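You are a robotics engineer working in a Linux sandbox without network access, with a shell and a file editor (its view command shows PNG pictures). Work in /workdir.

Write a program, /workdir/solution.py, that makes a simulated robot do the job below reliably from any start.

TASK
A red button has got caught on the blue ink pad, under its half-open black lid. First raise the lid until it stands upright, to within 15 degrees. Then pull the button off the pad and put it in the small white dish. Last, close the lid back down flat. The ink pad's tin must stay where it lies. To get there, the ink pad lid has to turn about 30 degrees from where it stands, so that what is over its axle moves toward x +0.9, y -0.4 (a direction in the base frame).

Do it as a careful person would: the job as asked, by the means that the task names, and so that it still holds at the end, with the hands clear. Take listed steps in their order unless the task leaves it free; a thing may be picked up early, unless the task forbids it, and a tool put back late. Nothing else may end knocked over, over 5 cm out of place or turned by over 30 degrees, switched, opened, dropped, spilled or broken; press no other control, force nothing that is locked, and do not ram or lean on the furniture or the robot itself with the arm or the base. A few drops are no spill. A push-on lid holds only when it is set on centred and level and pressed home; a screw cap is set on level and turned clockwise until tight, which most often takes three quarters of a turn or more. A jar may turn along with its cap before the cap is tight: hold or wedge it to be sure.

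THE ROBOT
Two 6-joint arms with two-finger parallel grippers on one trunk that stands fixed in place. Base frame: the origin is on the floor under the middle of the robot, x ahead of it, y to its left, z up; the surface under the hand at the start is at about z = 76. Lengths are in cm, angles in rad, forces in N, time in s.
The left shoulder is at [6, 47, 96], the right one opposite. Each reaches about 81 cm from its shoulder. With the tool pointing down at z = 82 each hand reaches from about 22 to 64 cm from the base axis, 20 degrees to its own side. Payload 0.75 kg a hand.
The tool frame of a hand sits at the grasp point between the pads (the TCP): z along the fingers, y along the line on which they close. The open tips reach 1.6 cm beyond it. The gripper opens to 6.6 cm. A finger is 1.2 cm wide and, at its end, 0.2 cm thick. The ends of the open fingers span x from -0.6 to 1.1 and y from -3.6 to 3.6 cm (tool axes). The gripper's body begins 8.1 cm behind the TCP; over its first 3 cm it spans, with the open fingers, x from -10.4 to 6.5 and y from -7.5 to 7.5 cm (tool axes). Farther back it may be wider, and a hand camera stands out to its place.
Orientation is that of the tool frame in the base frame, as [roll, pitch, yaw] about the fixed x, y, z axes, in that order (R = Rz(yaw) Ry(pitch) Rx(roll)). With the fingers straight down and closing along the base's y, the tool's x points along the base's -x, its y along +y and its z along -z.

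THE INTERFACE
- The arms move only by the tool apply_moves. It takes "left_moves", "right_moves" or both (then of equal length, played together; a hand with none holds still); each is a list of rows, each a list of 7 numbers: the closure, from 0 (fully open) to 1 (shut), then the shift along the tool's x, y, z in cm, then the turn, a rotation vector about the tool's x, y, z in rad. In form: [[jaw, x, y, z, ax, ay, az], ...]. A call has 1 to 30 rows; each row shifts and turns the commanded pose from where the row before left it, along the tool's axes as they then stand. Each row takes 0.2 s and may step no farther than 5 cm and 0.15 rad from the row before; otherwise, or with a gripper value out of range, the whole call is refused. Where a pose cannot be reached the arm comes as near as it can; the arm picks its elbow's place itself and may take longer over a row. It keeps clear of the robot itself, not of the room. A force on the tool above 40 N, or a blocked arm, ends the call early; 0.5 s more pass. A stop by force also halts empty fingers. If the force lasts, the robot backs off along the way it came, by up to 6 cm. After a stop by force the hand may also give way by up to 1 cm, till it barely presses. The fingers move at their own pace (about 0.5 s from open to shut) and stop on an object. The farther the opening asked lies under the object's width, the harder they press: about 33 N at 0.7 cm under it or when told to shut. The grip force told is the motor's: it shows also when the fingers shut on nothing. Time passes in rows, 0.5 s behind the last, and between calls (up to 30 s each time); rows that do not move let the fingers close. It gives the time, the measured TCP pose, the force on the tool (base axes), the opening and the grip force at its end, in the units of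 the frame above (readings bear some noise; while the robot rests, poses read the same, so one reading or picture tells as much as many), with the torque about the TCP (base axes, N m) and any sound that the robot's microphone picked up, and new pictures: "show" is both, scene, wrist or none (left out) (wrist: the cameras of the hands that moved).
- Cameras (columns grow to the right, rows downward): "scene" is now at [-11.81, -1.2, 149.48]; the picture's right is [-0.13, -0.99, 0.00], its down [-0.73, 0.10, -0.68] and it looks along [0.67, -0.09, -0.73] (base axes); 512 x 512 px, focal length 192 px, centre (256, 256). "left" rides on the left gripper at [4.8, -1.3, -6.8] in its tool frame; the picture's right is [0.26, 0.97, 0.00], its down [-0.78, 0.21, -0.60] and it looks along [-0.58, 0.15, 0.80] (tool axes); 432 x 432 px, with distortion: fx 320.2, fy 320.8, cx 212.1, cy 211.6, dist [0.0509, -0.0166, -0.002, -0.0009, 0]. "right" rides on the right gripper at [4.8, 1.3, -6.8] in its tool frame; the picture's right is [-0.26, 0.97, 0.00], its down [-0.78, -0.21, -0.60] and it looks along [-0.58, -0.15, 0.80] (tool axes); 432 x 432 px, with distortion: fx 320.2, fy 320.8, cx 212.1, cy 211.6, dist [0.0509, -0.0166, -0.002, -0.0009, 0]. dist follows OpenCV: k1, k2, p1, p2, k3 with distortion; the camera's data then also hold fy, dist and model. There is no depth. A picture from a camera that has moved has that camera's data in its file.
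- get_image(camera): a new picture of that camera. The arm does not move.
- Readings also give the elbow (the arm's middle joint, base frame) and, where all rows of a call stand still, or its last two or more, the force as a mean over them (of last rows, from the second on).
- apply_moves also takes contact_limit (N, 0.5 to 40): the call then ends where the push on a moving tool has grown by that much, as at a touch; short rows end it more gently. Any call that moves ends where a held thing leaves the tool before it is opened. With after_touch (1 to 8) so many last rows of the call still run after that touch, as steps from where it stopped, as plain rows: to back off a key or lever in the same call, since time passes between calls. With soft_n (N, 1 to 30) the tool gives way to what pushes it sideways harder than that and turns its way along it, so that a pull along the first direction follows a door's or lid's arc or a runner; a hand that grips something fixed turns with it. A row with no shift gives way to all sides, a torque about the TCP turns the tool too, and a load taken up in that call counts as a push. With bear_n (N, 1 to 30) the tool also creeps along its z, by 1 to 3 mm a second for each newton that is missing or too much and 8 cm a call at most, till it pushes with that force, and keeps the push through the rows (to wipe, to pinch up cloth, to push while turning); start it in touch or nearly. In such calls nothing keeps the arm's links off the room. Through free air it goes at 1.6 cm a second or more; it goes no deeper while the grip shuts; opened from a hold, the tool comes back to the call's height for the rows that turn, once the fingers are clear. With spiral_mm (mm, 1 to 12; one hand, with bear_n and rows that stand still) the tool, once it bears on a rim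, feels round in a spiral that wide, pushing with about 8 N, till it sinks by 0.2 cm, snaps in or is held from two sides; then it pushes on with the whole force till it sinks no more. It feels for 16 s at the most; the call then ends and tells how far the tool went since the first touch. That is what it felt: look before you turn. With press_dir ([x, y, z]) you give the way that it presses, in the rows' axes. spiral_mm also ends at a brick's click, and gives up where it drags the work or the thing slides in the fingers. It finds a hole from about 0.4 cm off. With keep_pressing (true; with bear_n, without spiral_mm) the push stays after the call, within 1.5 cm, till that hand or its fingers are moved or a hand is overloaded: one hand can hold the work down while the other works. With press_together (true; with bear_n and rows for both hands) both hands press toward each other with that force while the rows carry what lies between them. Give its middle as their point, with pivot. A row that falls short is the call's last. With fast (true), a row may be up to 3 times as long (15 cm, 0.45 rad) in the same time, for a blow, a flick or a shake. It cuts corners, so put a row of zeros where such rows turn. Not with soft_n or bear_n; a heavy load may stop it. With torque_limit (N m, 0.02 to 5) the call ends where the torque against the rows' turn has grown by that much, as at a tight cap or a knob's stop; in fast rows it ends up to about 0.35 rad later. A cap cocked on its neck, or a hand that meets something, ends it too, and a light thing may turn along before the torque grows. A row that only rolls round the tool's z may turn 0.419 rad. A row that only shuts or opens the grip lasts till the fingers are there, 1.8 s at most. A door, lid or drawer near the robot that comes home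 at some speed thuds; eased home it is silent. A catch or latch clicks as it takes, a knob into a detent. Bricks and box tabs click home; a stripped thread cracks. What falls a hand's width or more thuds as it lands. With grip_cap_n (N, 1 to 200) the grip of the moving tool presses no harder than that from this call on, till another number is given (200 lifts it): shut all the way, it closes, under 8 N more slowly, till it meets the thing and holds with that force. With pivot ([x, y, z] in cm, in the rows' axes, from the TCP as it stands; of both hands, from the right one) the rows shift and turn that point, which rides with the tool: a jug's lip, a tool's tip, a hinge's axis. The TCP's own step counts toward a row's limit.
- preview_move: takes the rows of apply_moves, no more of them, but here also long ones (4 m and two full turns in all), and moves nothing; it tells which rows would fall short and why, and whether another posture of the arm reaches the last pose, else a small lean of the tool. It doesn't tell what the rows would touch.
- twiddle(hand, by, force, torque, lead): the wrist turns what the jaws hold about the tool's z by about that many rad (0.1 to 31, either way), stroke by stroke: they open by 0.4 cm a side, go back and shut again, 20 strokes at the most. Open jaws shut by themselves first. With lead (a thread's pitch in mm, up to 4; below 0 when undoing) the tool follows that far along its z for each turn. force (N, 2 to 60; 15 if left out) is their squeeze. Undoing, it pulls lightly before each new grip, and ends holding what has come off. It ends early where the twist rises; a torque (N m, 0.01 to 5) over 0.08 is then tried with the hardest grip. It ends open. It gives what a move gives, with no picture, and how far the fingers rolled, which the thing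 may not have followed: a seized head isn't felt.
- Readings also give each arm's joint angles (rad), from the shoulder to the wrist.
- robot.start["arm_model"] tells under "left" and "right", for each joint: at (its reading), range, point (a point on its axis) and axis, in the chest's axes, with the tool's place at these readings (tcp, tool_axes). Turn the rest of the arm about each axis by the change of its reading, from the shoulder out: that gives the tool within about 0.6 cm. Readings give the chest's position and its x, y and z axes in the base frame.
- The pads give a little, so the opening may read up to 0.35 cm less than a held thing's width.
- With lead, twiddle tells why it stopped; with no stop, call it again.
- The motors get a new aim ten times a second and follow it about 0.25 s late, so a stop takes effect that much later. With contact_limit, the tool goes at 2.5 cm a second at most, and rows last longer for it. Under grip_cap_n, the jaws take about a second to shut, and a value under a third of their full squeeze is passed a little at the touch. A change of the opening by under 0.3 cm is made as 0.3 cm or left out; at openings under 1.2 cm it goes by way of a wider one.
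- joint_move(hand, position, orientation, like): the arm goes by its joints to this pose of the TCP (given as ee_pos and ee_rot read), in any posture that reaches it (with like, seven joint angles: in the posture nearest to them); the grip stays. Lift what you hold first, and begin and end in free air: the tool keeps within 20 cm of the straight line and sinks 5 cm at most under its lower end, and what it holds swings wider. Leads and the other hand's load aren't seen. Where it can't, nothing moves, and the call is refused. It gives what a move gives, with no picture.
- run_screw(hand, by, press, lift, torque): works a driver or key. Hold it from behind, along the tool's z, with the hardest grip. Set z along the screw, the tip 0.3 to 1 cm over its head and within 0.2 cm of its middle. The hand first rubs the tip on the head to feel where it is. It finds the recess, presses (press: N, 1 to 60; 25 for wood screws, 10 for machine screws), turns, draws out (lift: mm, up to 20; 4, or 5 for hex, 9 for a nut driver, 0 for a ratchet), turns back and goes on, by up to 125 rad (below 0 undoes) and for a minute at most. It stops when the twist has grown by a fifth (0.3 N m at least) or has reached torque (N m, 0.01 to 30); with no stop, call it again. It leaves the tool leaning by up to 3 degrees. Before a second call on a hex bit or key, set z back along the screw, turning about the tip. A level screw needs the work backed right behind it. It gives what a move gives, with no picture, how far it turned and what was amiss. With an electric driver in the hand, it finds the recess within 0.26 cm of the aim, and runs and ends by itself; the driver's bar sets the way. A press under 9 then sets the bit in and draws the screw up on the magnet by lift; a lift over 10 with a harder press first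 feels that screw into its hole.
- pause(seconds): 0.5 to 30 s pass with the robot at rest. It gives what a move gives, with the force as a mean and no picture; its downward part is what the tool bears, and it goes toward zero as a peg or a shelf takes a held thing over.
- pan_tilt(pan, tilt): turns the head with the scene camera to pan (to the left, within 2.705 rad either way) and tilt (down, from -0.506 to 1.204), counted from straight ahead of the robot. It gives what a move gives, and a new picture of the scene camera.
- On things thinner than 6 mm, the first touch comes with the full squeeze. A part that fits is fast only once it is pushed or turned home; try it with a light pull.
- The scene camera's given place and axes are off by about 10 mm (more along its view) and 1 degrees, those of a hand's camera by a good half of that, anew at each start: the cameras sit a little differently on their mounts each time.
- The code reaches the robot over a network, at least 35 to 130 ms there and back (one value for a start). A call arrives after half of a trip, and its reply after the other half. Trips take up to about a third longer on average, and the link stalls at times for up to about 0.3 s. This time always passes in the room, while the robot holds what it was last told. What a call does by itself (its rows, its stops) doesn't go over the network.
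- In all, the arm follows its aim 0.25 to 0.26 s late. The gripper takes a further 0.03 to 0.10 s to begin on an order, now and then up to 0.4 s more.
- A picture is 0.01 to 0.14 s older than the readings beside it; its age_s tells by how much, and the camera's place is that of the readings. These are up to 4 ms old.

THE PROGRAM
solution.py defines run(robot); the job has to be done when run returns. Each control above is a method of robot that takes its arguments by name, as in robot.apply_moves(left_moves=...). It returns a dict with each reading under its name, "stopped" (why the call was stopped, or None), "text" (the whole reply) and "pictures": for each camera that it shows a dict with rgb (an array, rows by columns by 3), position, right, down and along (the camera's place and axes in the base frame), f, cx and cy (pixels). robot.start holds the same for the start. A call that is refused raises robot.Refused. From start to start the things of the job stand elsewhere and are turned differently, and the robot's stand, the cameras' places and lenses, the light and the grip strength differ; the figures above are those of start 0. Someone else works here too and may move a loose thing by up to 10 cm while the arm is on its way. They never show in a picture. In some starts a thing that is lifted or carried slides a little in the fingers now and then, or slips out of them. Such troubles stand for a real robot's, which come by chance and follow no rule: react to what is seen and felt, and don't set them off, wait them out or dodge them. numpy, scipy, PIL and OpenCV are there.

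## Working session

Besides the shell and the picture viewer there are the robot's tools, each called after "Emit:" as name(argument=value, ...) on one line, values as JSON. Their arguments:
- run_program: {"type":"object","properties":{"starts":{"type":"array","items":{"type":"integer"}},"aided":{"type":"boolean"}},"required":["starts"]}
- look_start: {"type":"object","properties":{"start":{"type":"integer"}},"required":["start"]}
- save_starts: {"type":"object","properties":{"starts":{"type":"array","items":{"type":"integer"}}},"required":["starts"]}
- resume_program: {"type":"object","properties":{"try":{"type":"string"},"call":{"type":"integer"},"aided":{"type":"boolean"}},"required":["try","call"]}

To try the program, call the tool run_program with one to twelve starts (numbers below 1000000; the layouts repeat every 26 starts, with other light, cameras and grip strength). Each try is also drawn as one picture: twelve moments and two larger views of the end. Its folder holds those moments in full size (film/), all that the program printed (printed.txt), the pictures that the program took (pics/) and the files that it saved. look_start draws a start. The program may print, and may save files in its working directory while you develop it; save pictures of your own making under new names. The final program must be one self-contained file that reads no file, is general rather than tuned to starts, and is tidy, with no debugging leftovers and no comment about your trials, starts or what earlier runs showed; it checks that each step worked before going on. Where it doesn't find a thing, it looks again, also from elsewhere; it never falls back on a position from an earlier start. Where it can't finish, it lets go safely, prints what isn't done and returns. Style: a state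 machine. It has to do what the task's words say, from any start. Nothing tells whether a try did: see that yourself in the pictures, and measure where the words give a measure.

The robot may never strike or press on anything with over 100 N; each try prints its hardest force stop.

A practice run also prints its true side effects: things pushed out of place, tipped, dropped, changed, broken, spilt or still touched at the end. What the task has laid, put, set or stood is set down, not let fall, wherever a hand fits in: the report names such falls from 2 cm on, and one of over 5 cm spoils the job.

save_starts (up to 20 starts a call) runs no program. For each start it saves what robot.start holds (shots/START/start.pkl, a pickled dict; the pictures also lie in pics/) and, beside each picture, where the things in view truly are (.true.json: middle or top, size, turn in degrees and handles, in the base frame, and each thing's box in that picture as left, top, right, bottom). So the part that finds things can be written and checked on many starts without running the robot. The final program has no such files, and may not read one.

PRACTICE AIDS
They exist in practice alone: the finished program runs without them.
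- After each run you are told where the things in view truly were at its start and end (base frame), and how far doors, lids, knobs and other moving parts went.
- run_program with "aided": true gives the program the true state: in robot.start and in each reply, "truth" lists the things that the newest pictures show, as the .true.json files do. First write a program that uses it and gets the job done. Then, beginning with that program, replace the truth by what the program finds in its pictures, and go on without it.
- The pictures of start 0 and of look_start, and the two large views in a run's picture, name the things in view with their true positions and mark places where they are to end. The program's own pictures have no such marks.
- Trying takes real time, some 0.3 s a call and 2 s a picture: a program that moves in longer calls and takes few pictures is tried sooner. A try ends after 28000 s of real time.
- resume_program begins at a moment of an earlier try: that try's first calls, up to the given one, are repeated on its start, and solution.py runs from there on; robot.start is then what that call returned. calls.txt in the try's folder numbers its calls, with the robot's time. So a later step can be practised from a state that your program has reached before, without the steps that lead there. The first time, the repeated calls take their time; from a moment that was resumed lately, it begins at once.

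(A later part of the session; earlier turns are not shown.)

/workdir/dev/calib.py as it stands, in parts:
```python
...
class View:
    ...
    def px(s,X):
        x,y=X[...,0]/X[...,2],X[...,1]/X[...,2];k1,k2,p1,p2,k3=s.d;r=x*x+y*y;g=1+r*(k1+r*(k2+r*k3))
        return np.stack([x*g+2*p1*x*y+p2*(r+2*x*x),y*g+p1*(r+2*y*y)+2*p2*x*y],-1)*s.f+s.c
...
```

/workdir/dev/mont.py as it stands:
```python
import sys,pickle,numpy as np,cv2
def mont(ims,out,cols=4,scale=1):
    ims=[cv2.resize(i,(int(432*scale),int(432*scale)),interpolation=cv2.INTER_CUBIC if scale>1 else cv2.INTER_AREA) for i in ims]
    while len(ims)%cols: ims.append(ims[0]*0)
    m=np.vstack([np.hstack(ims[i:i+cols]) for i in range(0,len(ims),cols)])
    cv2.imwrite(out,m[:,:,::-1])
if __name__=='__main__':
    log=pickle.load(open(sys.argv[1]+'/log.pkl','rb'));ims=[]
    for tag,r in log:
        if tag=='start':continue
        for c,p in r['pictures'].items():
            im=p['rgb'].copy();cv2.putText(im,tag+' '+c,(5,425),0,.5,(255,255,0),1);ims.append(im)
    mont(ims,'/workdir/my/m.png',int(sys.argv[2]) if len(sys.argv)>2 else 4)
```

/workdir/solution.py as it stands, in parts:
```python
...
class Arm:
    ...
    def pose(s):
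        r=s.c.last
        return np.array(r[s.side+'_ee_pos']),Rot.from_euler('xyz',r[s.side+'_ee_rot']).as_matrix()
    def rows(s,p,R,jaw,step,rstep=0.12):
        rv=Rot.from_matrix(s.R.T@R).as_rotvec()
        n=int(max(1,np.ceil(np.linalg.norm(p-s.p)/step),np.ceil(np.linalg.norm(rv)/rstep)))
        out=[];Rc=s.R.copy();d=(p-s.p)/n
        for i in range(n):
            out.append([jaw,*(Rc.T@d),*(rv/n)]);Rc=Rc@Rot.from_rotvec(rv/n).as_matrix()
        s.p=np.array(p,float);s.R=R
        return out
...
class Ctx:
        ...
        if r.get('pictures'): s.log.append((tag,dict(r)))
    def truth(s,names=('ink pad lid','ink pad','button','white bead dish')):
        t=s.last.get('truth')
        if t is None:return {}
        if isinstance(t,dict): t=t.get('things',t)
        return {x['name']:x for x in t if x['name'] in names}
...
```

View /workdir/my/m.png

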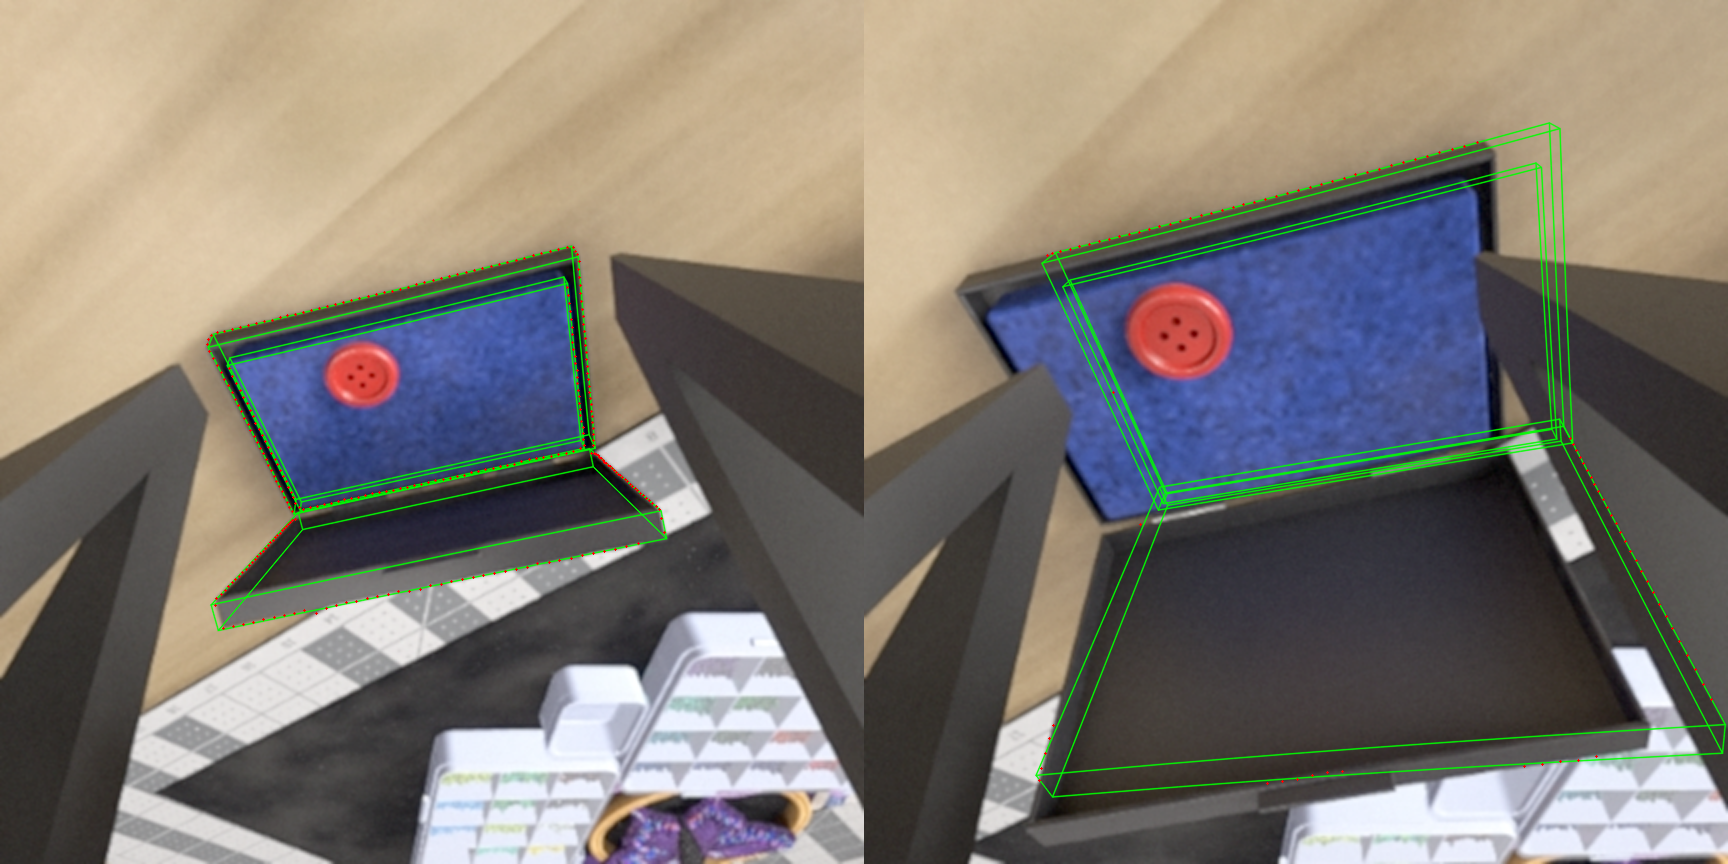

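```bash
cd /workdir; mkdir -p src; cat > src/a_head.py <<'E'
"""Raise the ink pad's lid, move the button to the white dish, close the lid.

The arms' readings are off by about a centimetre and some degrees, so every
fine move is measured with the camera of the hand that makes it: against that
hand's own fingertips and against the known shape of the thing it works on.
Lengths are in cm, angles in rad unless a name says otherwise.
"""
import cv2
import numpy as np
from scipy.ndimage import gaussian_filter, gaussian_filter1d, map_coordinates
from scipy.optimize import least_squares
from scipy.spatial.transform import Rotation

rad = np.radians
UP = np.array([0.0, 0.0, 1.0])
FINGERS_DOWN = np.diag([-1.0, 1.0, -1.0])

E
cat > src/b_geom.py <<'E'

# ---------------------------------------------------------------- geometry

def turn(vector):
    return Rotation.from_rotvec(vector).as_matrix()


def turn_between(start, end):
    """The rotation vector, in base axes, that takes one orientation to another."""
    return Rotation.from_matrix(end @ start.T).as_rotvec()


def unit(vector):
    return vector / np.maximum(np.linalg.norm(vector, axis=-1, keepdims=True), 1e-12)


def bearing(vector):
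    return np.arctan2(vector[1], vector[0])


def level(angle):
    return np.array([np.cos(angle), np.sin(angle), 0.0])


def wrap(angle):
    return (angle + np.pi) % (2 * np.pi) - np.pi


def attitude(heading, lean=0.0):
    """Tool axes with the camera looking along heading and the fingers leaning that way."""
    return turn(UP * heading) @ turn([0.0, -lean, 0.0]) @ FINGERS_DOWN


class Pose:
    """A frame: its origin p and its axes, the columns of R."""

    def __init__(self, p, R):
        self.p, self.R = np.array(p, float), np.array(R, float)

    def __mul__(self, other):
        return Pose(self.place(other.p), self.R @ other.R)

    def inverse(self):
        return Pose(-self.p @ self.R, self.R.T)

    def place(self, points):
        return np.asarray(points) @ self.R.T + self.p

    def local(self, points):
        return (np.asarray(points) - self.p) @ self.R

    def moved(self, shift, rotation=(0.0, 0.0, 0.0)):
        return Pose(self.p + shift, turn(rotation) @ self.R)

    def toward(self, other, part):
        return self.moved((other.p - self.p) * part, turn_between(self.R, other.R) * part)


class Chain:
    """Kinematics of one arm, in the frame of its readings."""

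    def __init__(self, model, chest):
        self.joints = [i for i, (low, high) in enumerate(model["range"]) if high > low]
        self.zero, self.limits, points, axes = (
            np.array(model[key], float)[self.joints] for key in ("at", "range", "point", "axis"))
        self.points, self.axes = chest.place(points), unit(axes @ chest.R.T)
        tool_axes = Rotation.from_matrix(np.transpose(model["tool_axes"])).as_matrix()
        self.tool = chest * Pose(model["tcp"], tool_axes)
        self.shoulder = self.points[1]
        self.wrist = self.tool.local(self.points[4])
        self.span = np.linalg.norm(np.diff(self.points[[1, 2, 4]], axis=0), axis=1).sum()

    def forward(self, angles):
        """The tool's pose and its Jacobian."""
        frame, points, axes = Pose(np.zeros(3), np.eye(3)), [], []
        turns = turn(self.axes * (angles - self.zero)[:, None])
        for point, axis, R in zip(self.points, self.axes, turns):
            points.append(frame.place(point))
            axes.append(frame.R @ axis)
            frame = frame * Pose(point - R @ point, R)
        tool = frame * self.tool
        return tool, np.hstack([np.cross(axes, tool.p - np.array(points)), axes]).T

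    def inverse(self, pose, seed):
        """The joint angles next to seed that reach pose, or None."""
        angles = np.array(seed, float)
        for _ in range(40):
            tool, jacobian = self.forward(angles)
            miss = np.r_[pose.p - tool.p, turn_between(tool.R, pose.R)]
            if np.abs(miss).max() < 1e-4:
                inside = (angles > self.limits[:, 0]) & (angles < self.limits[:, 1])
                return angles if inside.all() else None
            step = np.linalg.lstsq(jacobian, miss, rcond=None)[0]
            angles += step * min(1.0, 0.3 / np.abs(step).max())
        return None

    def slack(self, pose):
        """How much farther the wrist could be stretched at this pose."""
        return self.span - np.linalg.norm(pose.place(self.wrist) - self.shoulder)

E
cat > dev/arm2.py <<'E'
import pickle
np.set_printoptions(precision=2, suppress=True, linewidth=170)
class Hand:
    def __init__(s,robot,side,ctx):
        s.robot,s.side,s.c=robot,side,ctx;st=robot.start
        s.chain=Chain(st['arm_model'][side],Pose(st['chest position'],np.transpose(st['chest axes'])))
        s.note(st);s.aim=s.read;s.qa=s.q.copy();s.jaw=0.
        s.lag=np.array([[4,30,5,4,10,5],[-4,-6,-14,-4,2,-5]])*1e-3
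    def note(s,r):
        s.r=r;s.c.last=r
        s.read=Pose(r[s.side+'_ee_pos'],Rotation.from_euler('xyz',r[s.side+'_ee_rot']).as_matrix())
        seed=np.array(r[s.side+'_joint angles'])[s.chain.joints]
        q=s.chain.inverse(s.read,seed);s.q=seed if q is None else q
    def go(s,goal,step=3.,jaw=None,tag='',hold=0,**kw):
        if jaw is not None:s.jaw=jaw
        n=int(max(1,np.ceil(np.linalg.norm(goal.p-s.read.p)/step),np.ceil(np.linalg.norm(turn_between(s.read.R,goal.R))/.09)))
        q=s.q;lag=s.q-s.qa;rows=[];run=np.zeros(6);q0=s.q.copy()
        for k in range(1,n+1):
            q1=s.chain.inverse(s.read.toward(goal,k/n),q);d=q1-q;q=q1
            run=np.where(d*run>=0,run+d,d)
            lag=np.where(run>5e-4,s.lag[1],np.where(run<-5e-4,s.lag[0],lag))
            s.qa=q-lag;aim=s.chain.forward(s.qa)[0];rel=s.aim.inverse()*aim;s.aim=aim
            rows.append([float(x) for x in (s.jaw,*rel.p,*Rotation.from_matrix(rel.R).as_rotvec())])
        rows+=[[s.jaw,0,0,0,0,0,0]]*hold
        r=s.robot.apply_moves(**{s.side+'_moves':rows},**kw);s.note(r)
        e=s.q-s.qa;moved=(abs(run)>2e-3)&(abs(s.q-q0)>2e-3)
        for j in np.flatnonzero(moved): i=int(run[j]>0);s.lag[i,j]+=.6*(e[j]-s.lag[i,j])
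        print(f'{tag:10s}',s.side[0],'err',s.read.p-goal.p,np.degrees(turn_between(goal.R,s.read.R)),'run',np.round(run*1e3).astype(int),'lag',np.round(e*1e3).astype(int),r['stopped'] or '')
        s.c.keep(r,tag);return r
class Ctx:
    def __init__(s,robot):
        s.robot=robot;s.last=robot.start;s.log=[];s.keep(robot.start,'start')
    def keep(s,r,tag):
        if r.get('pictures'): s.log.append((tag,dict(r)))
    def truth(s): return {x['name']:x for x in s.last.get('truth',[])}
    def save(s): pickle.dump(s.log,open('log.pkl','wb'))
E
cat > dev/e3.py <<'E'
def run(robot):
    c=Ctx(robot);L=Hand(robot,'left',c);R=Hand(robot,'right',c)
    T=c.truth();P=np.array(T['ink pad']['centre']);Dp=np.array(T['white bead dish']['centre'])
    def tip(p,Q): return Pose(np.array(p)-Q[:,2]*1.6,Q)
    L.go(Pose([28,25,100],attitude(0)),tag='park');R.go(Pose([28,-25,100],attitude(0)),tag='park')
    for H,y in ((R,-25),(L,22)):
        g=Pose([28,y,84],attitude(0,rad(-20)))
        for w in (6.6,5.5,4.4,3.3,2.2):
            H.go(g,jaw=1-w/6.6,hold=3,show='wrist',tag=f'f{w}')
        H.go(Pose([28,y,100],attitude(0)),jaw=0,tag='park')
    g=tip([32,-12,82],attitude(rad(-25)))
    R.go(g,tag='to');R.go(g,tag='again')
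    for d in ([0,0,-2],[0,0,0],[0,0,-.2],[0,0,-.2],[0,0,.3],[0,0,2],[0,0,0],[.3,0,0],[0,0,0],[-.3,0,0],[0,.3,0],[0,-.3,0],[0,0,-2],[0,0,0],[0,0,0]):
        g=g.moved(d);R.go(g,step=.5,tag=str(d).replace(' ',''))
    R.go(Pose([30,-15,98],attitude(0)))
    for H in (R,L):
        h=bearing(Dp-H.chain.shoulder)
        for back,z,w in ((10,92,6.6),(4,88,6.6),(4,88,2.2),(0,88,2.2),(0,84,2.2)):
            if H is R and z<88: continue
            for lean in range(0,60,2):
                g=tip(np.r_[Dp[:2],z]-back*level(h),attitude(h,rad(lean)))
                if H.chain.slack(g)>1.5:break
            H.go(g,jaw=1-w/6.6,hold=2,show='wrist',tag=f'd{back}_{z}_{lean}')
        H.go(Pose([28,25 if H is L else -25,100],attitude(0)),jaw=0,tag='park')
    c.save()
E
cat src/a_head.py src/b_geom.py dev/arm2.py dev/e3.py > solution.py
```

```text
(no output)
```

Emit:
run_program(starts=[1], aided=true)

```text
start 1: the program ran to its end; ended at 64 s after 43 calls; force stops 0; side effects: none; picture: runs/006_start1/film.png
truly, at the start (base frame, cm): ink pad lid middle [42.6, -11.0, 80.3], turned to 59.7 degrees (shut 0.0, open 180.0); button middle [39.3, -13.4, 77.4], turned -126.0 degrees; bead dish top [49.5, 6.3, 77.0], turned -90.0 degrees; ink pad middle [40.5, -10.0, 76.6], turned -115.0 degrees; white bead dish middle [49.5, 6.3, 77.8], turned -90.0 degrees; coral floss skein middle [49.5, 31.2, 76.7], turned -92.0 degrees; teal floss skein middle [51.9, 31.0, 76.7], turned -89.0 degrees; small findings box lid middle [60.1, -14.9, 78.1], turned 137.0 degrees
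truly, at the end (base frame, cm): ink pad lid middle [42.6, -11.0, 80.3], turned to 59.7 degrees (shut 0.0, open 180.0); button middle [39.3, -13.4, 77.4], turned -126.0 degrees; bead dish top [49.5, 6.3, 77.0], turned -90.0 degrees; ink pad middle [40.5, -10.0, 76.6], turned -115.0 degrees; coral floss skein middle [49.5, 31.2, 76.7], turned -92.0 degrees; teal floss skein middle [51.9, 31.0, 76.7], turned -89.0 degrees; yellow floss skein middle [54.3, 30.8, 76.7], turned -90.0 degrees; floss tray middle [54.5, 31.0, 77.1], turned -90.0 degrees; white bead dish middle [49.5, 6.3, 77.8], turned -90.0 degrees; small findings box lid middle [60.1, -14.9, 78.1], turned 137.0 degrees; small findings box middle [60.1, -14.9, 77.3], turned 137.0 degrees; small hoop outer ring middle [55.7, 50.5, 76.5], turned -90.0 degrees; tailor's chalk middle [56.2, -49.4, 76.3], turned -55.0 degrees
truly, parts that move: ink pad lid turns from 0 (shut) to 180 (open) degrees: 59.7 at the start, 59.7 to 59.7 on the way, 59.7 at the end; cut bead organiser lid turns from 0 (shut) to 180 (open) degrees: -0 at the start, -0 to -0 on the way, -0 at the end; seed bead organiser lid turns from 0 (shut) to 180 (open) degrees: -0 at the start, -0 to -0 on the way, -0 at the end
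0.54 -0.01] run [  0 -46 -12   0  47   0] lag [ 1 32  6  0  0 -3] 
[0,0,0]    r err [-0.07 -0.03 -0.14] [-0.25  0.37 -0.07] run [  2 -10  -1  -1  -3   2] lag [-5 33  3  2  9 -2] 
[0.3,0,0]  r err [0.11 0.08 0.13] [ 0.34 -0.03 -0.07] run [-5  0 -6 -3 -1 -5] lag [ 0 31  3  3  6 -4] 
[0,0,0]    r err [-0.07  0.06  0.05] [ 0.02  0.12 -0.19] run [ 2  2  2 -4  1  3] lag [ -4  -9 -11   2   2   2] 
[-0.3,0,0] r err [0.04 0.02 0.02] [0.13 0.07 0.1 ] run [ 4 -5 10 -2 -7  2] lag [ -6  31 -10   2   7  -4] 
[0,0.3,0]  r err [-0.14  0.    0.  ] [ 0.07  0.09 -0.01] run [  6   6 -11  -3   5   9] lag [ -3 -11   8   2  -2  -2] 
[0,-0.3,0] r err [-0.04  0.07  0.03] [ 0.07  0.09 -0.19] run [-6 -4  8 -2 -3 -5] lag [  2  31 -12   2   9   0] 
[0,0,-2]   r err [-0.09 -0.03 -0.05] [-0.11  0.24 -0.19] run [ -1  38  16  -2 -53  -3] lag [  2  -9 -11   2  10  -1] 
[0,0,0]    r err [-0.01 -0.02 -0.04] [ 0.08 -0.04 -0.19] run [ 0 -1  0 -3 -3 -2] lag [ 2 30 -8  0  5  0] 
[0,0,0]    r err [ 0.07 -0.01  0.1 ] [-0.03 -0.11 -0.07] run [ 0  1 -3  0  4 -3] lag [  1 -11   5  -3   0  -1] 
           r err [ 0.05 -0.05  0.13] [ 0.38 -0.12 -0.49] run [  -4 -335  -89    2  418 -443] lag [-1 25  9  2 -4  2] 
d10_92_8   r err [ 0.01  0.1  -0.18] [-0.1   0.2  -0.19] run [ -38  651 -906   16  133 -932] lag [ 1  0 -4  2  3  4] 
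d4_88_20   r err [-0.05 -0.01 -0.15] [-0.39  0.34  0.27] run [  -1  100  -25   -1 -288   -4] lag [  0   6 -14   2  21  -2] 
d4_88_20   r err [ 0.05  0.11 -0.07] [ 0.05  0.07 -0.05] run [  0  -9  15  -2 -15   5] lag [  1  36 -25   1  21  -1] 
d0_88_30   r err [0.15 0.25 0.16] [ 0.57 -0.24 -0.04] run [   0   39  -24   -1 -189   -1] lag [  0  10 -25   2  17   0] 
park       r err [0.14 0.   0.3 ] [ 0.61 -0.68  0.5 ] run [ -104 -1109  1290    68   419   784] lag [ -2  18 -11   1  -6 -12] 
d10_92_0   l err [ 0.05  0.12 -0.09] [0.06 0.03 0.49] run [ -91  591 -617   -5   63 -841] lag [  2 -14  10   9  -2   5] 
d4_88_0    l err [-0.2  -0.22 -0.05] [ 0.13  0.19 -0.31] run [   2  283 -371    0   87   -6] lag [-1 -9  1  9  5  3] 
d4_88_0    l err [ 0.04  0.05 -0.16] [ 0.18  0.06 -0.08] run [-5 -5  7 -1 -7  0] lag [ 3 22 -9  7  5  1] 
d0_88_6    l err [-0.14 -0.19 -0.04] [-0.21  0.33  0.45] run [   1  102 -193    2  -16    2] lag [-1 -7 -4  7  9 -1] 
d0_84_4    l err [-0.08  0.08 -0.26] [0.44 0.44 0.03] run [ -2  61  12  -6 -40 -10] lag [  3   0 -16   8  18   3] 
park       l err [-0.01  0.06 -0.05] [-0.49 -0.29  0.2 ] run [   33 -1119  1259     7   125   784] lag [ -6  11  -3   4  -9 -10]
```

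```bash
cd /workdir; sed -n 15,22p runs/006_start1/printed.txt; python3 dev/mont.py runs/006_start1 5; python3 -c "
import cv2;a=cv2.imread('my/m.png');cv2.imwrite('my/m.png',cv2.resize(a,None,fx=.75,fy=.75,interpolation=cv2.INTER_AREA))"
```

```text
to         r err [ 0.18 -0.04  0.14] [-0.09 -0.27  0.33] run [ 145  602 -233   -4 -363  580] lag [ -6 -12   7   0   9  -7] 
again      r err [-0.01  0.07 -0.19] [ 0.13  0.07 -0.13] run [ 2  1  3  6 -3  4] lag [ -5  -7 -15   0   2  -4] 
[0,0,-2]   r err [-0.21 -0.2  -0.14] [-0.45  0.46  0.1 ] run [  0  34  14  -3 -47  -1] lag [ -4 -10 -11   5  11  -3] 
[0,0,0]    r err [0.07 0.15 0.05] [ 0.07 -0.35  0.04] run [ 0 -1 -4 -2 -6  3] lag [-2 23  4 -3  7  1] 
[0,0,-0.2] r err [-0.08 -0.15 -0.28] [-0.14  0.19 -0.13] run [-3  3  5  5 -3 -5] lag [ 2 -7 -7  0  2 -1] 
[0,0,-0.2] r err [-0.1   0.03 -0.07] [-0.08  0.04 -0.01] run [ 1  1 -5 -2  0  0] lag [-2 -7  6 -1  2  2] 
[0,0,0.3]  r err [-0.09 -0.11 -0.3 ] [-0.5   0.36  0.04] run [-2 -7 -2  0  8 -3] lag [ 3 30  4 -1  0 -1] 
[0,0,2]    r err [-0.1  -0.21 -0.47] [-0.61  0.54 -0.01] run [  0 -46 -12   0  47   0] lag [ 1 32  6  0  0 -3] 
```

View /workdir/my/m.png

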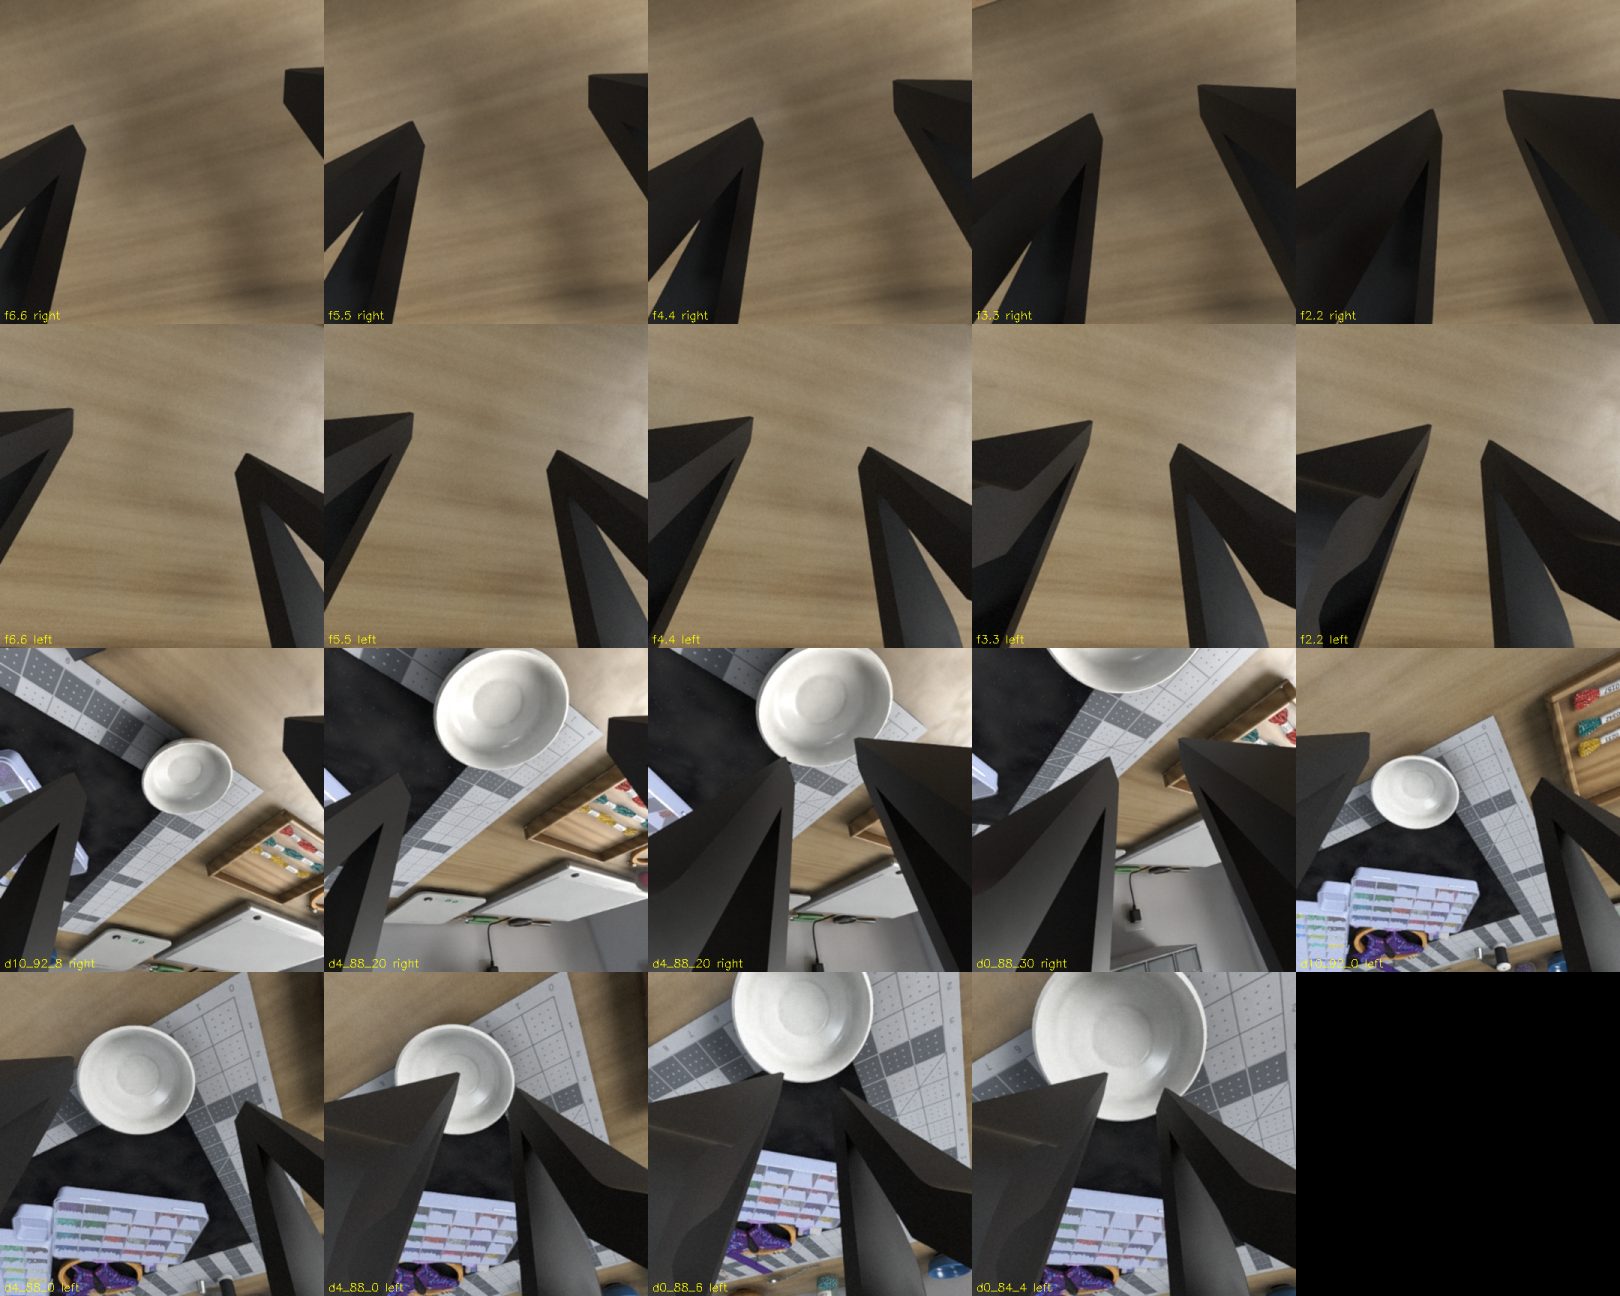

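```bash
cd /workdir; cat > dev/fcal.py <<'E'
import sys;sys.path.insert(0,'dev')
from calib import *
log=pickle.load(open('runs/006_start1/log.pkl','rb'))
def mount(r,side):
    v=View(r['pictures'][side]);R=Rot.from_euler('xyz',r[side+'_ee_rot']).as_matrix();p=np.array(r[side+'_ee_pos'])
    return v,R.T@v.R,R.T@(v.t-p)-[0,0,1.6]
G0=np.array([.5,.1,.25,.4,.35,0,0,0])
def fpts(G,w,fr,k,sg):
    b,t,s1,s2,s3,g,s4,zt=G;y=w/2+g
    A=np.array([[b,y,0],[-b,y,zt],[b,y+t,0]]);Dv=np.array([[-2*b,0,zt],[-s1*3.5,s4*3.5,-3.5],[s2*2.5,s3*2.5,-2.5]])
    m=np.c_[np.ones(len(k)),sg,np.ones(len(k))]
    return (A[k]+Dv[k]*fr[:,None])*m,Dv[k]*m
def fmatch(v,R,t,G,w,rng):
    fr=np.r_[np.linspace(.15,.85,10),np.linspace(.04,1,25),np.linspace(.04,1,20)];k=np.r_[[0]*10,[1]*25,[2]*20]
    sg=np.r_[k*0+1,k*0-1];fr=np.r_[fr,fr];k=np.r_[k,k]
    X,E=fpts(G,w,fr,k,sg);p=v.px((X-t)@R);e=v.px((X+E*.001-t)@R)-p;n=np.c_[-e[:,1],e[:,0]];n/=np.linalg.norm(n,axis=1)[:,None]
    n*=(sg*np.where(k==2,-1,1))[:,None]
    im=gaussian_filter(v.rgb[...,0].astype(float),.7)
    s=np.arange(-rng-1,rng+1.01,.25);S=p[:,None]+n[:,None]*s[None,:,None]
    g=gaussian_filter(map_coordinates(im,[S[...,1],S[...,0]],order=1,mode='nearest'),(0,2.5),order=(0,1))*4;j=g[:,4:-4].argmax(1)+4;gm=g[np.arange(len(j)),j]
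    ok=(gm>6)&(j>4)&(j<len(s)-5)&(p>4).all(1)&(p<427).all(1)
    return fr[ok],k[ok],sg[ok],(p+n*s[j][:,None])[ok],n[ok]
def fres(v,R,t,G,w,M):
    X,E=fpts(G,w,*M[:3]);return ((v.px((X-t)@R)-M[3])*M[4]).sum(1)
items=[]
for tag,r in log:
    if tag[0]=='f':
        side=list(r['pictures'])[0];v,R,t=mount(r,side);items.append((int(side=='left'),v,R,t,r[side+'_gripper_width']));print(side,t,r[side+'_gripper_width'],v.f,v.c)
x=np.r_[G0,-0.2,-1.1,.3,0,0,0,.3,.3,0,0,0,0]
def cam(x,it): c=x[8+6*it[0]:14+6*it[0]];return Rot.from_rotvec(c[3:]).as_matrix()@it[2],it[3]+c[:3]
for rng in (50,30,15,6,3,2):
    Ms=[fmatch(it[1],*cam(x,it),x[:8],it[4],rng) for it in items]
    f=lambda x:np.concatenate([fres(it[1],*cam(x,it),x[:8],it[4],M) for it,M in zip(items,Ms)]+[x[11:14]*100,x[17:20]*100,(x[:8]-G0)*rng])
    x=least_squares(f,x,loss='cauchy',f_scale=rng/4).x;print(x[:8].round(3).tolist(),x[8:11],np.degrees(x[11:14]),x[14:17],np.degrees(x[17:]),np.median(abs(f(x))).round(2),sum(len(M[0]) for M in Ms))
ims=[]
for it,M in list(zip(items,Ms))[::3]:
    im=cv2.resize(it[1].rgb,None,fx=2,fy=2);R,t=cam(x,it)
    for p in it[1].px((fpts(x[:8],it[4],*M[:3])[0]-t)@R): cv2.circle(im,tuple(np.int32((p+.5)*2)),1,(0,255,0),-1)
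    ims.append(im[100:600])
cv2.imwrite('my/m.png',np.vstack([np.hstack(ims[:2]),np.hstack(ims[2:4])])[:,:,::-1])
E
python3 dev/fcal.py | tail -8
```

```text
left [ 4.86 -1.28 -8.38] 3.3 [320.2 320.8] [212.1 211.6]
left [ 4.82 -1.25 -8.42] 2.2 [320.2 320.8] [212.1 211.6]
[0.564, 0.073, 0.368, 0.282, 0.299, 0.024, 0.084, -0.964] [-1.04 -0.91  1.07] [ 0.07 -0.58  0.05] [-0.37  0.2   0.2 ] [ 0.61 -1.66  0.28] 0.78 1051
[0.45, 0.165, 0.352, 0.224, 0.391, 0.009, 0.1, -0.101] [-1.31 -0.81  1.22] [0.53 0.32 0.52] [-0.58  0.02 -0.05] [-0.19 -0.53 -0.28] 0.55 1061
[0.493, 0.217, 0.36, 0.205, 0.429, -0.002, 0.1, 0.001] [-1.35 -0.81  1.38] [0.5  0.55 0.49] [-0.61  0.06  0.11] [-0.05 -0.4  -0.16] 0.46 1057
[0.483, 0.267, 0.368, 0.196, 0.446, -0.005, 0.102, 0.017] [-1.36 -0.82  1.38] [0.52 0.7  0.46] [-0.63  0.07  0.1 ] [-0.02 -0.17 -0.07] 0.45 1046
[0.472, 0.326, 0.376, 0.19, 0.454, -0.003, 0.104, 0.02] [-1.37 -0.82  1.37] [0.5  0.83 0.4 ] [-0.64  0.08  0.08] [ 0.01 -0.02  0.01] 0.4 1041
[0.466, 0.354, 0.38, 0.185, 0.467, -0.004, 0.106, 0.027] [-1.38 -0.85  1.37] [0.35 0.98 0.27] [-0.64  0.09  0.08] [0.   0.01 0.06] 0.34 1023
```

View /workdir/my/m.png

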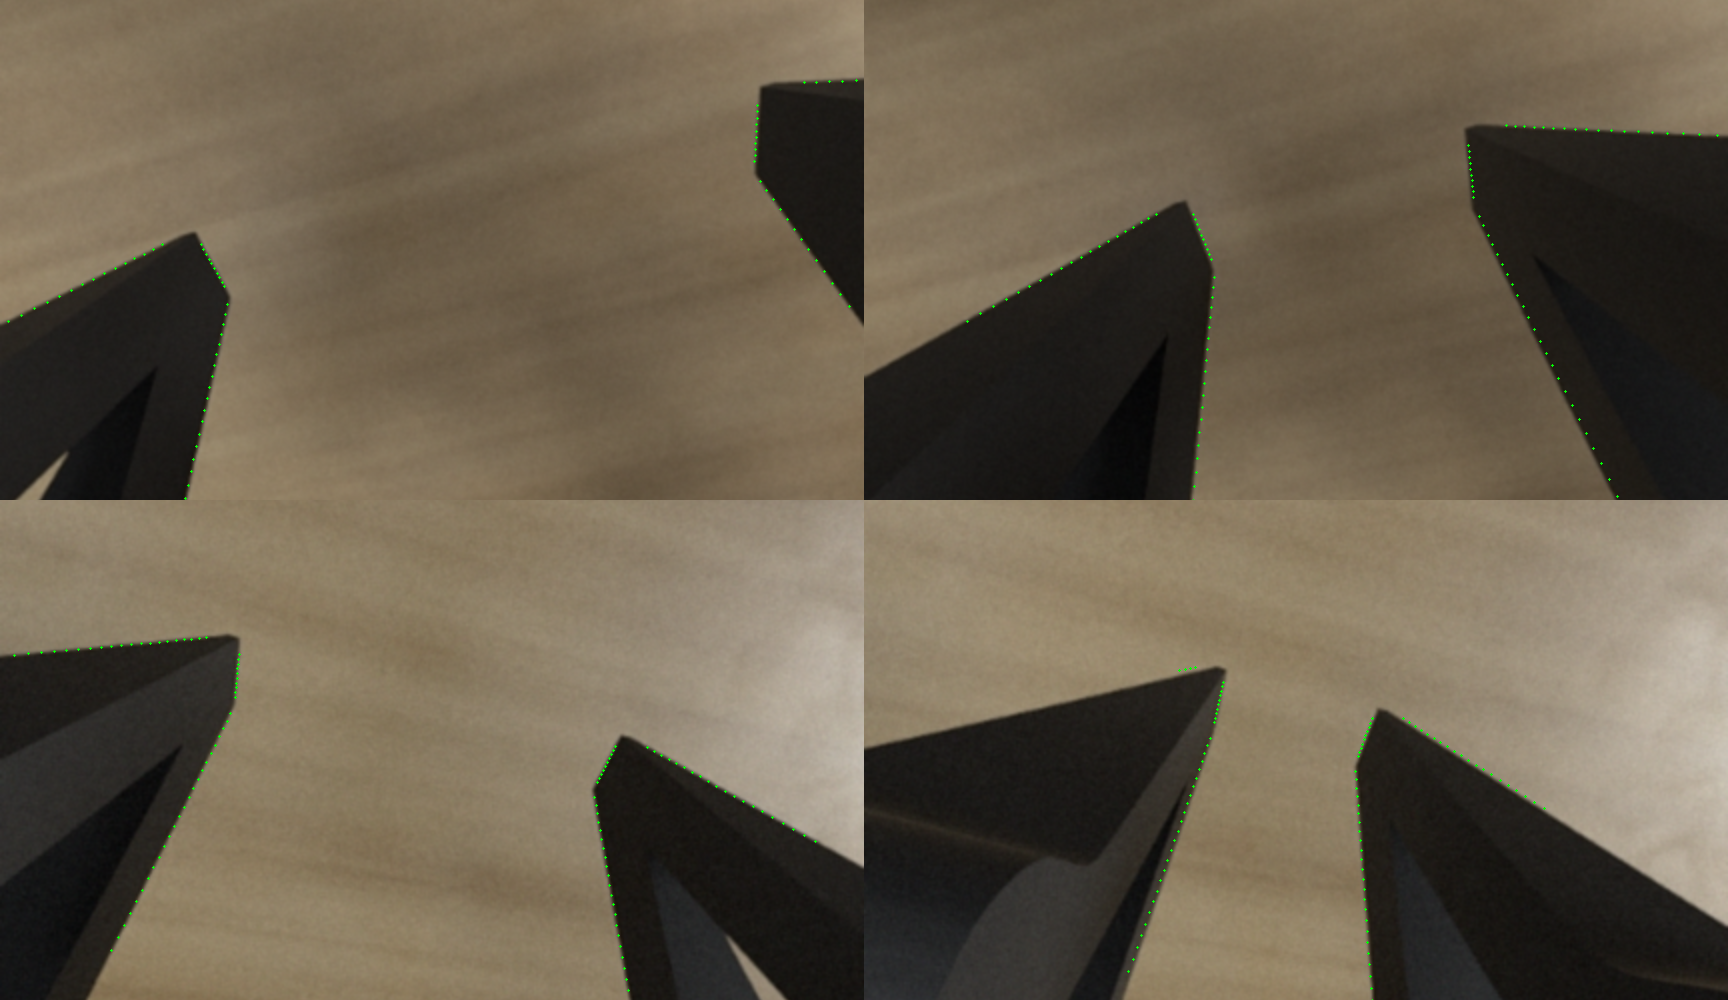

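```bash
cd /workdir; cat > dev/fcal2.py <<'E'
import sys;sys.path.insert(0,'dev')
from calib import *
from scipy.ndimage import label
log=pickle.load(open('runs/006_start1/log.pkl','rb'))
def mount(r,side):
    v=View(r['pictures'][side]);R=Rot.from_euler('xyz',r[side+'_ee_rot']).as_matrix();p=np.array(r[side+'_ee_pos'])
    return v,R.T@v.R,R.T@(v.t-p)-[0,0,1.6]
def und(v,p): return cv2.undistortPoints(np.array(p,float)[:,None],np.array([[v.f[0],0,v.c[0]],[0,v.f[1],v.c[1]],[0,0,1]]),v.d)[:,0]
for side in('right','left'):
  obs={}
  for tag,r in log:
    if tag[0]!='f' or side not in r['pictures']:continue
    v,R,t=mount(r,side);w=r[side+'_gripper_width']
    im=cv2.resize(cv2.GaussianBlur(v.rgb[...,0].astype(np.float32),(0,0),.7),None,fx=4,fy=4,interpolation=cv2.INTER_CUBIC)
    bg=cv2.dilate(cv2.GaussianBlur(im,(0,0),4),np.ones((33,33)));fg=cv2.erode(cv2.GaussianBlur(im,(0,0),4),np.ones((33,33)))
    m=np.where(bg-fg>40,im<(bg+fg)/2,im<60).astype(np.uint8)
    cs=sorted(cv2.findContours(m,cv2.RETR_EXTERNAL,cv2.CHAIN_APPROX_NONE)[0],key=lambda c:-cv2.contourArea(c))[:2];cs.sort(key=lambda c:c[:,0,0].mean())
    for sg,c in zip((-1,1),cs):
        ap=(cv2.approxPolyDP(c,3,True)[:,0]+.5)/4-.5
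        ap=ap[(ap>2).all(1)&(ap<429).all(1)];ap=ap[np.argsort(ap[:,1])][:4]
        d=np.c_[und(v,ap),np.ones(len(ap))]@R.T
        print(side,w,sg,ap.round(1).tolist())
E
python3 dev/fcal2.py
```

```text
right 6.6 -1 [[97.1, 166.1], [89.1, 168.1], [111.9, 192.6], [114.4, 200.1]]
right 6.6 1 [[386.6, 91.1], [380.1, 93.4], [379.4, 96.6], [377.4, 136.4]]
right 5.5 -1 [[117.6, 161.1], [111.9, 162.1], [134.1, 194.9], [50.1, 281.9]]
right 5.5 1 [[367.6, 98.1], [353.1, 100.1], [352.1, 102.4], [352.1, 142.6]]
right 4.4 -1 [[138.9, 156.1], [130.4, 158.1], [152.9, 186.6], [153.9, 190.9]]
right 4.4 1 [[333.1, 105.4], [326.1, 107.6], [328.1, 149.6], [428.1, 326.9]]
right 3.3 -1 [[160.1, 150.4], [153.1, 152.1], [172.9, 180.9], [173.9, 187.1]]
right 3.3 1 [[306.1, 112.1], [300.4, 114.4], [304.1, 155.1], [366.1, 281.4]]
right 2.2 -1 [[182.1, 145.1], [175.6, 146.4], [194.6, 181.4], [61.9, 214.6]]
right 2.2 1 [[281.6, 118.6], [276.1, 120.1], [275.4, 122.6], [281.6, 161.9]]
left 6.6 -1 [[91.4, 111.4], [95.6, 112.4], [97.6, 114.4], [96.9, 142.9]]
left 6.6 1 [[328.1, 171.9], [326.4, 173.1], [333.6, 173.4], [320.1, 183.9]]
left 5.5 -1 [[111.1, 117.1], [117.9, 118.1], [119.1, 120.4], [115.9, 153.6]]
left 5.5 1 [[310.6, 167.6], [318.6, 170.4], [298.4, 189.4], [296.1, 195.6]]
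left 4.4 -1 [[134.1, 122.6], [139.9, 124.4], [135.9, 157.4], [70.9, 304.4]]
left 4.4 1 [[292.6, 163.4], [297.9, 164.4], [280.4, 188.1], [279.6, 191.9]]
left 3.3 -1 [[154.4, 127.9], [159.9, 129.1], [45.1, 147.9], [155.4, 161.9]]
left 3.3 1 [[275.1, 158.9], [279.1, 159.4], [263.1, 185.1], [262.9, 189.9]]
left 2.2 -1 [[174.6, 133.1], [179.9, 134.4], [175.9, 159.1], [170.9, 176.6]]
left 2.2 1 [[256.9, 154.4], [262.9, 156.1], [245.9, 181.4], [245.6, 185.6]]
```

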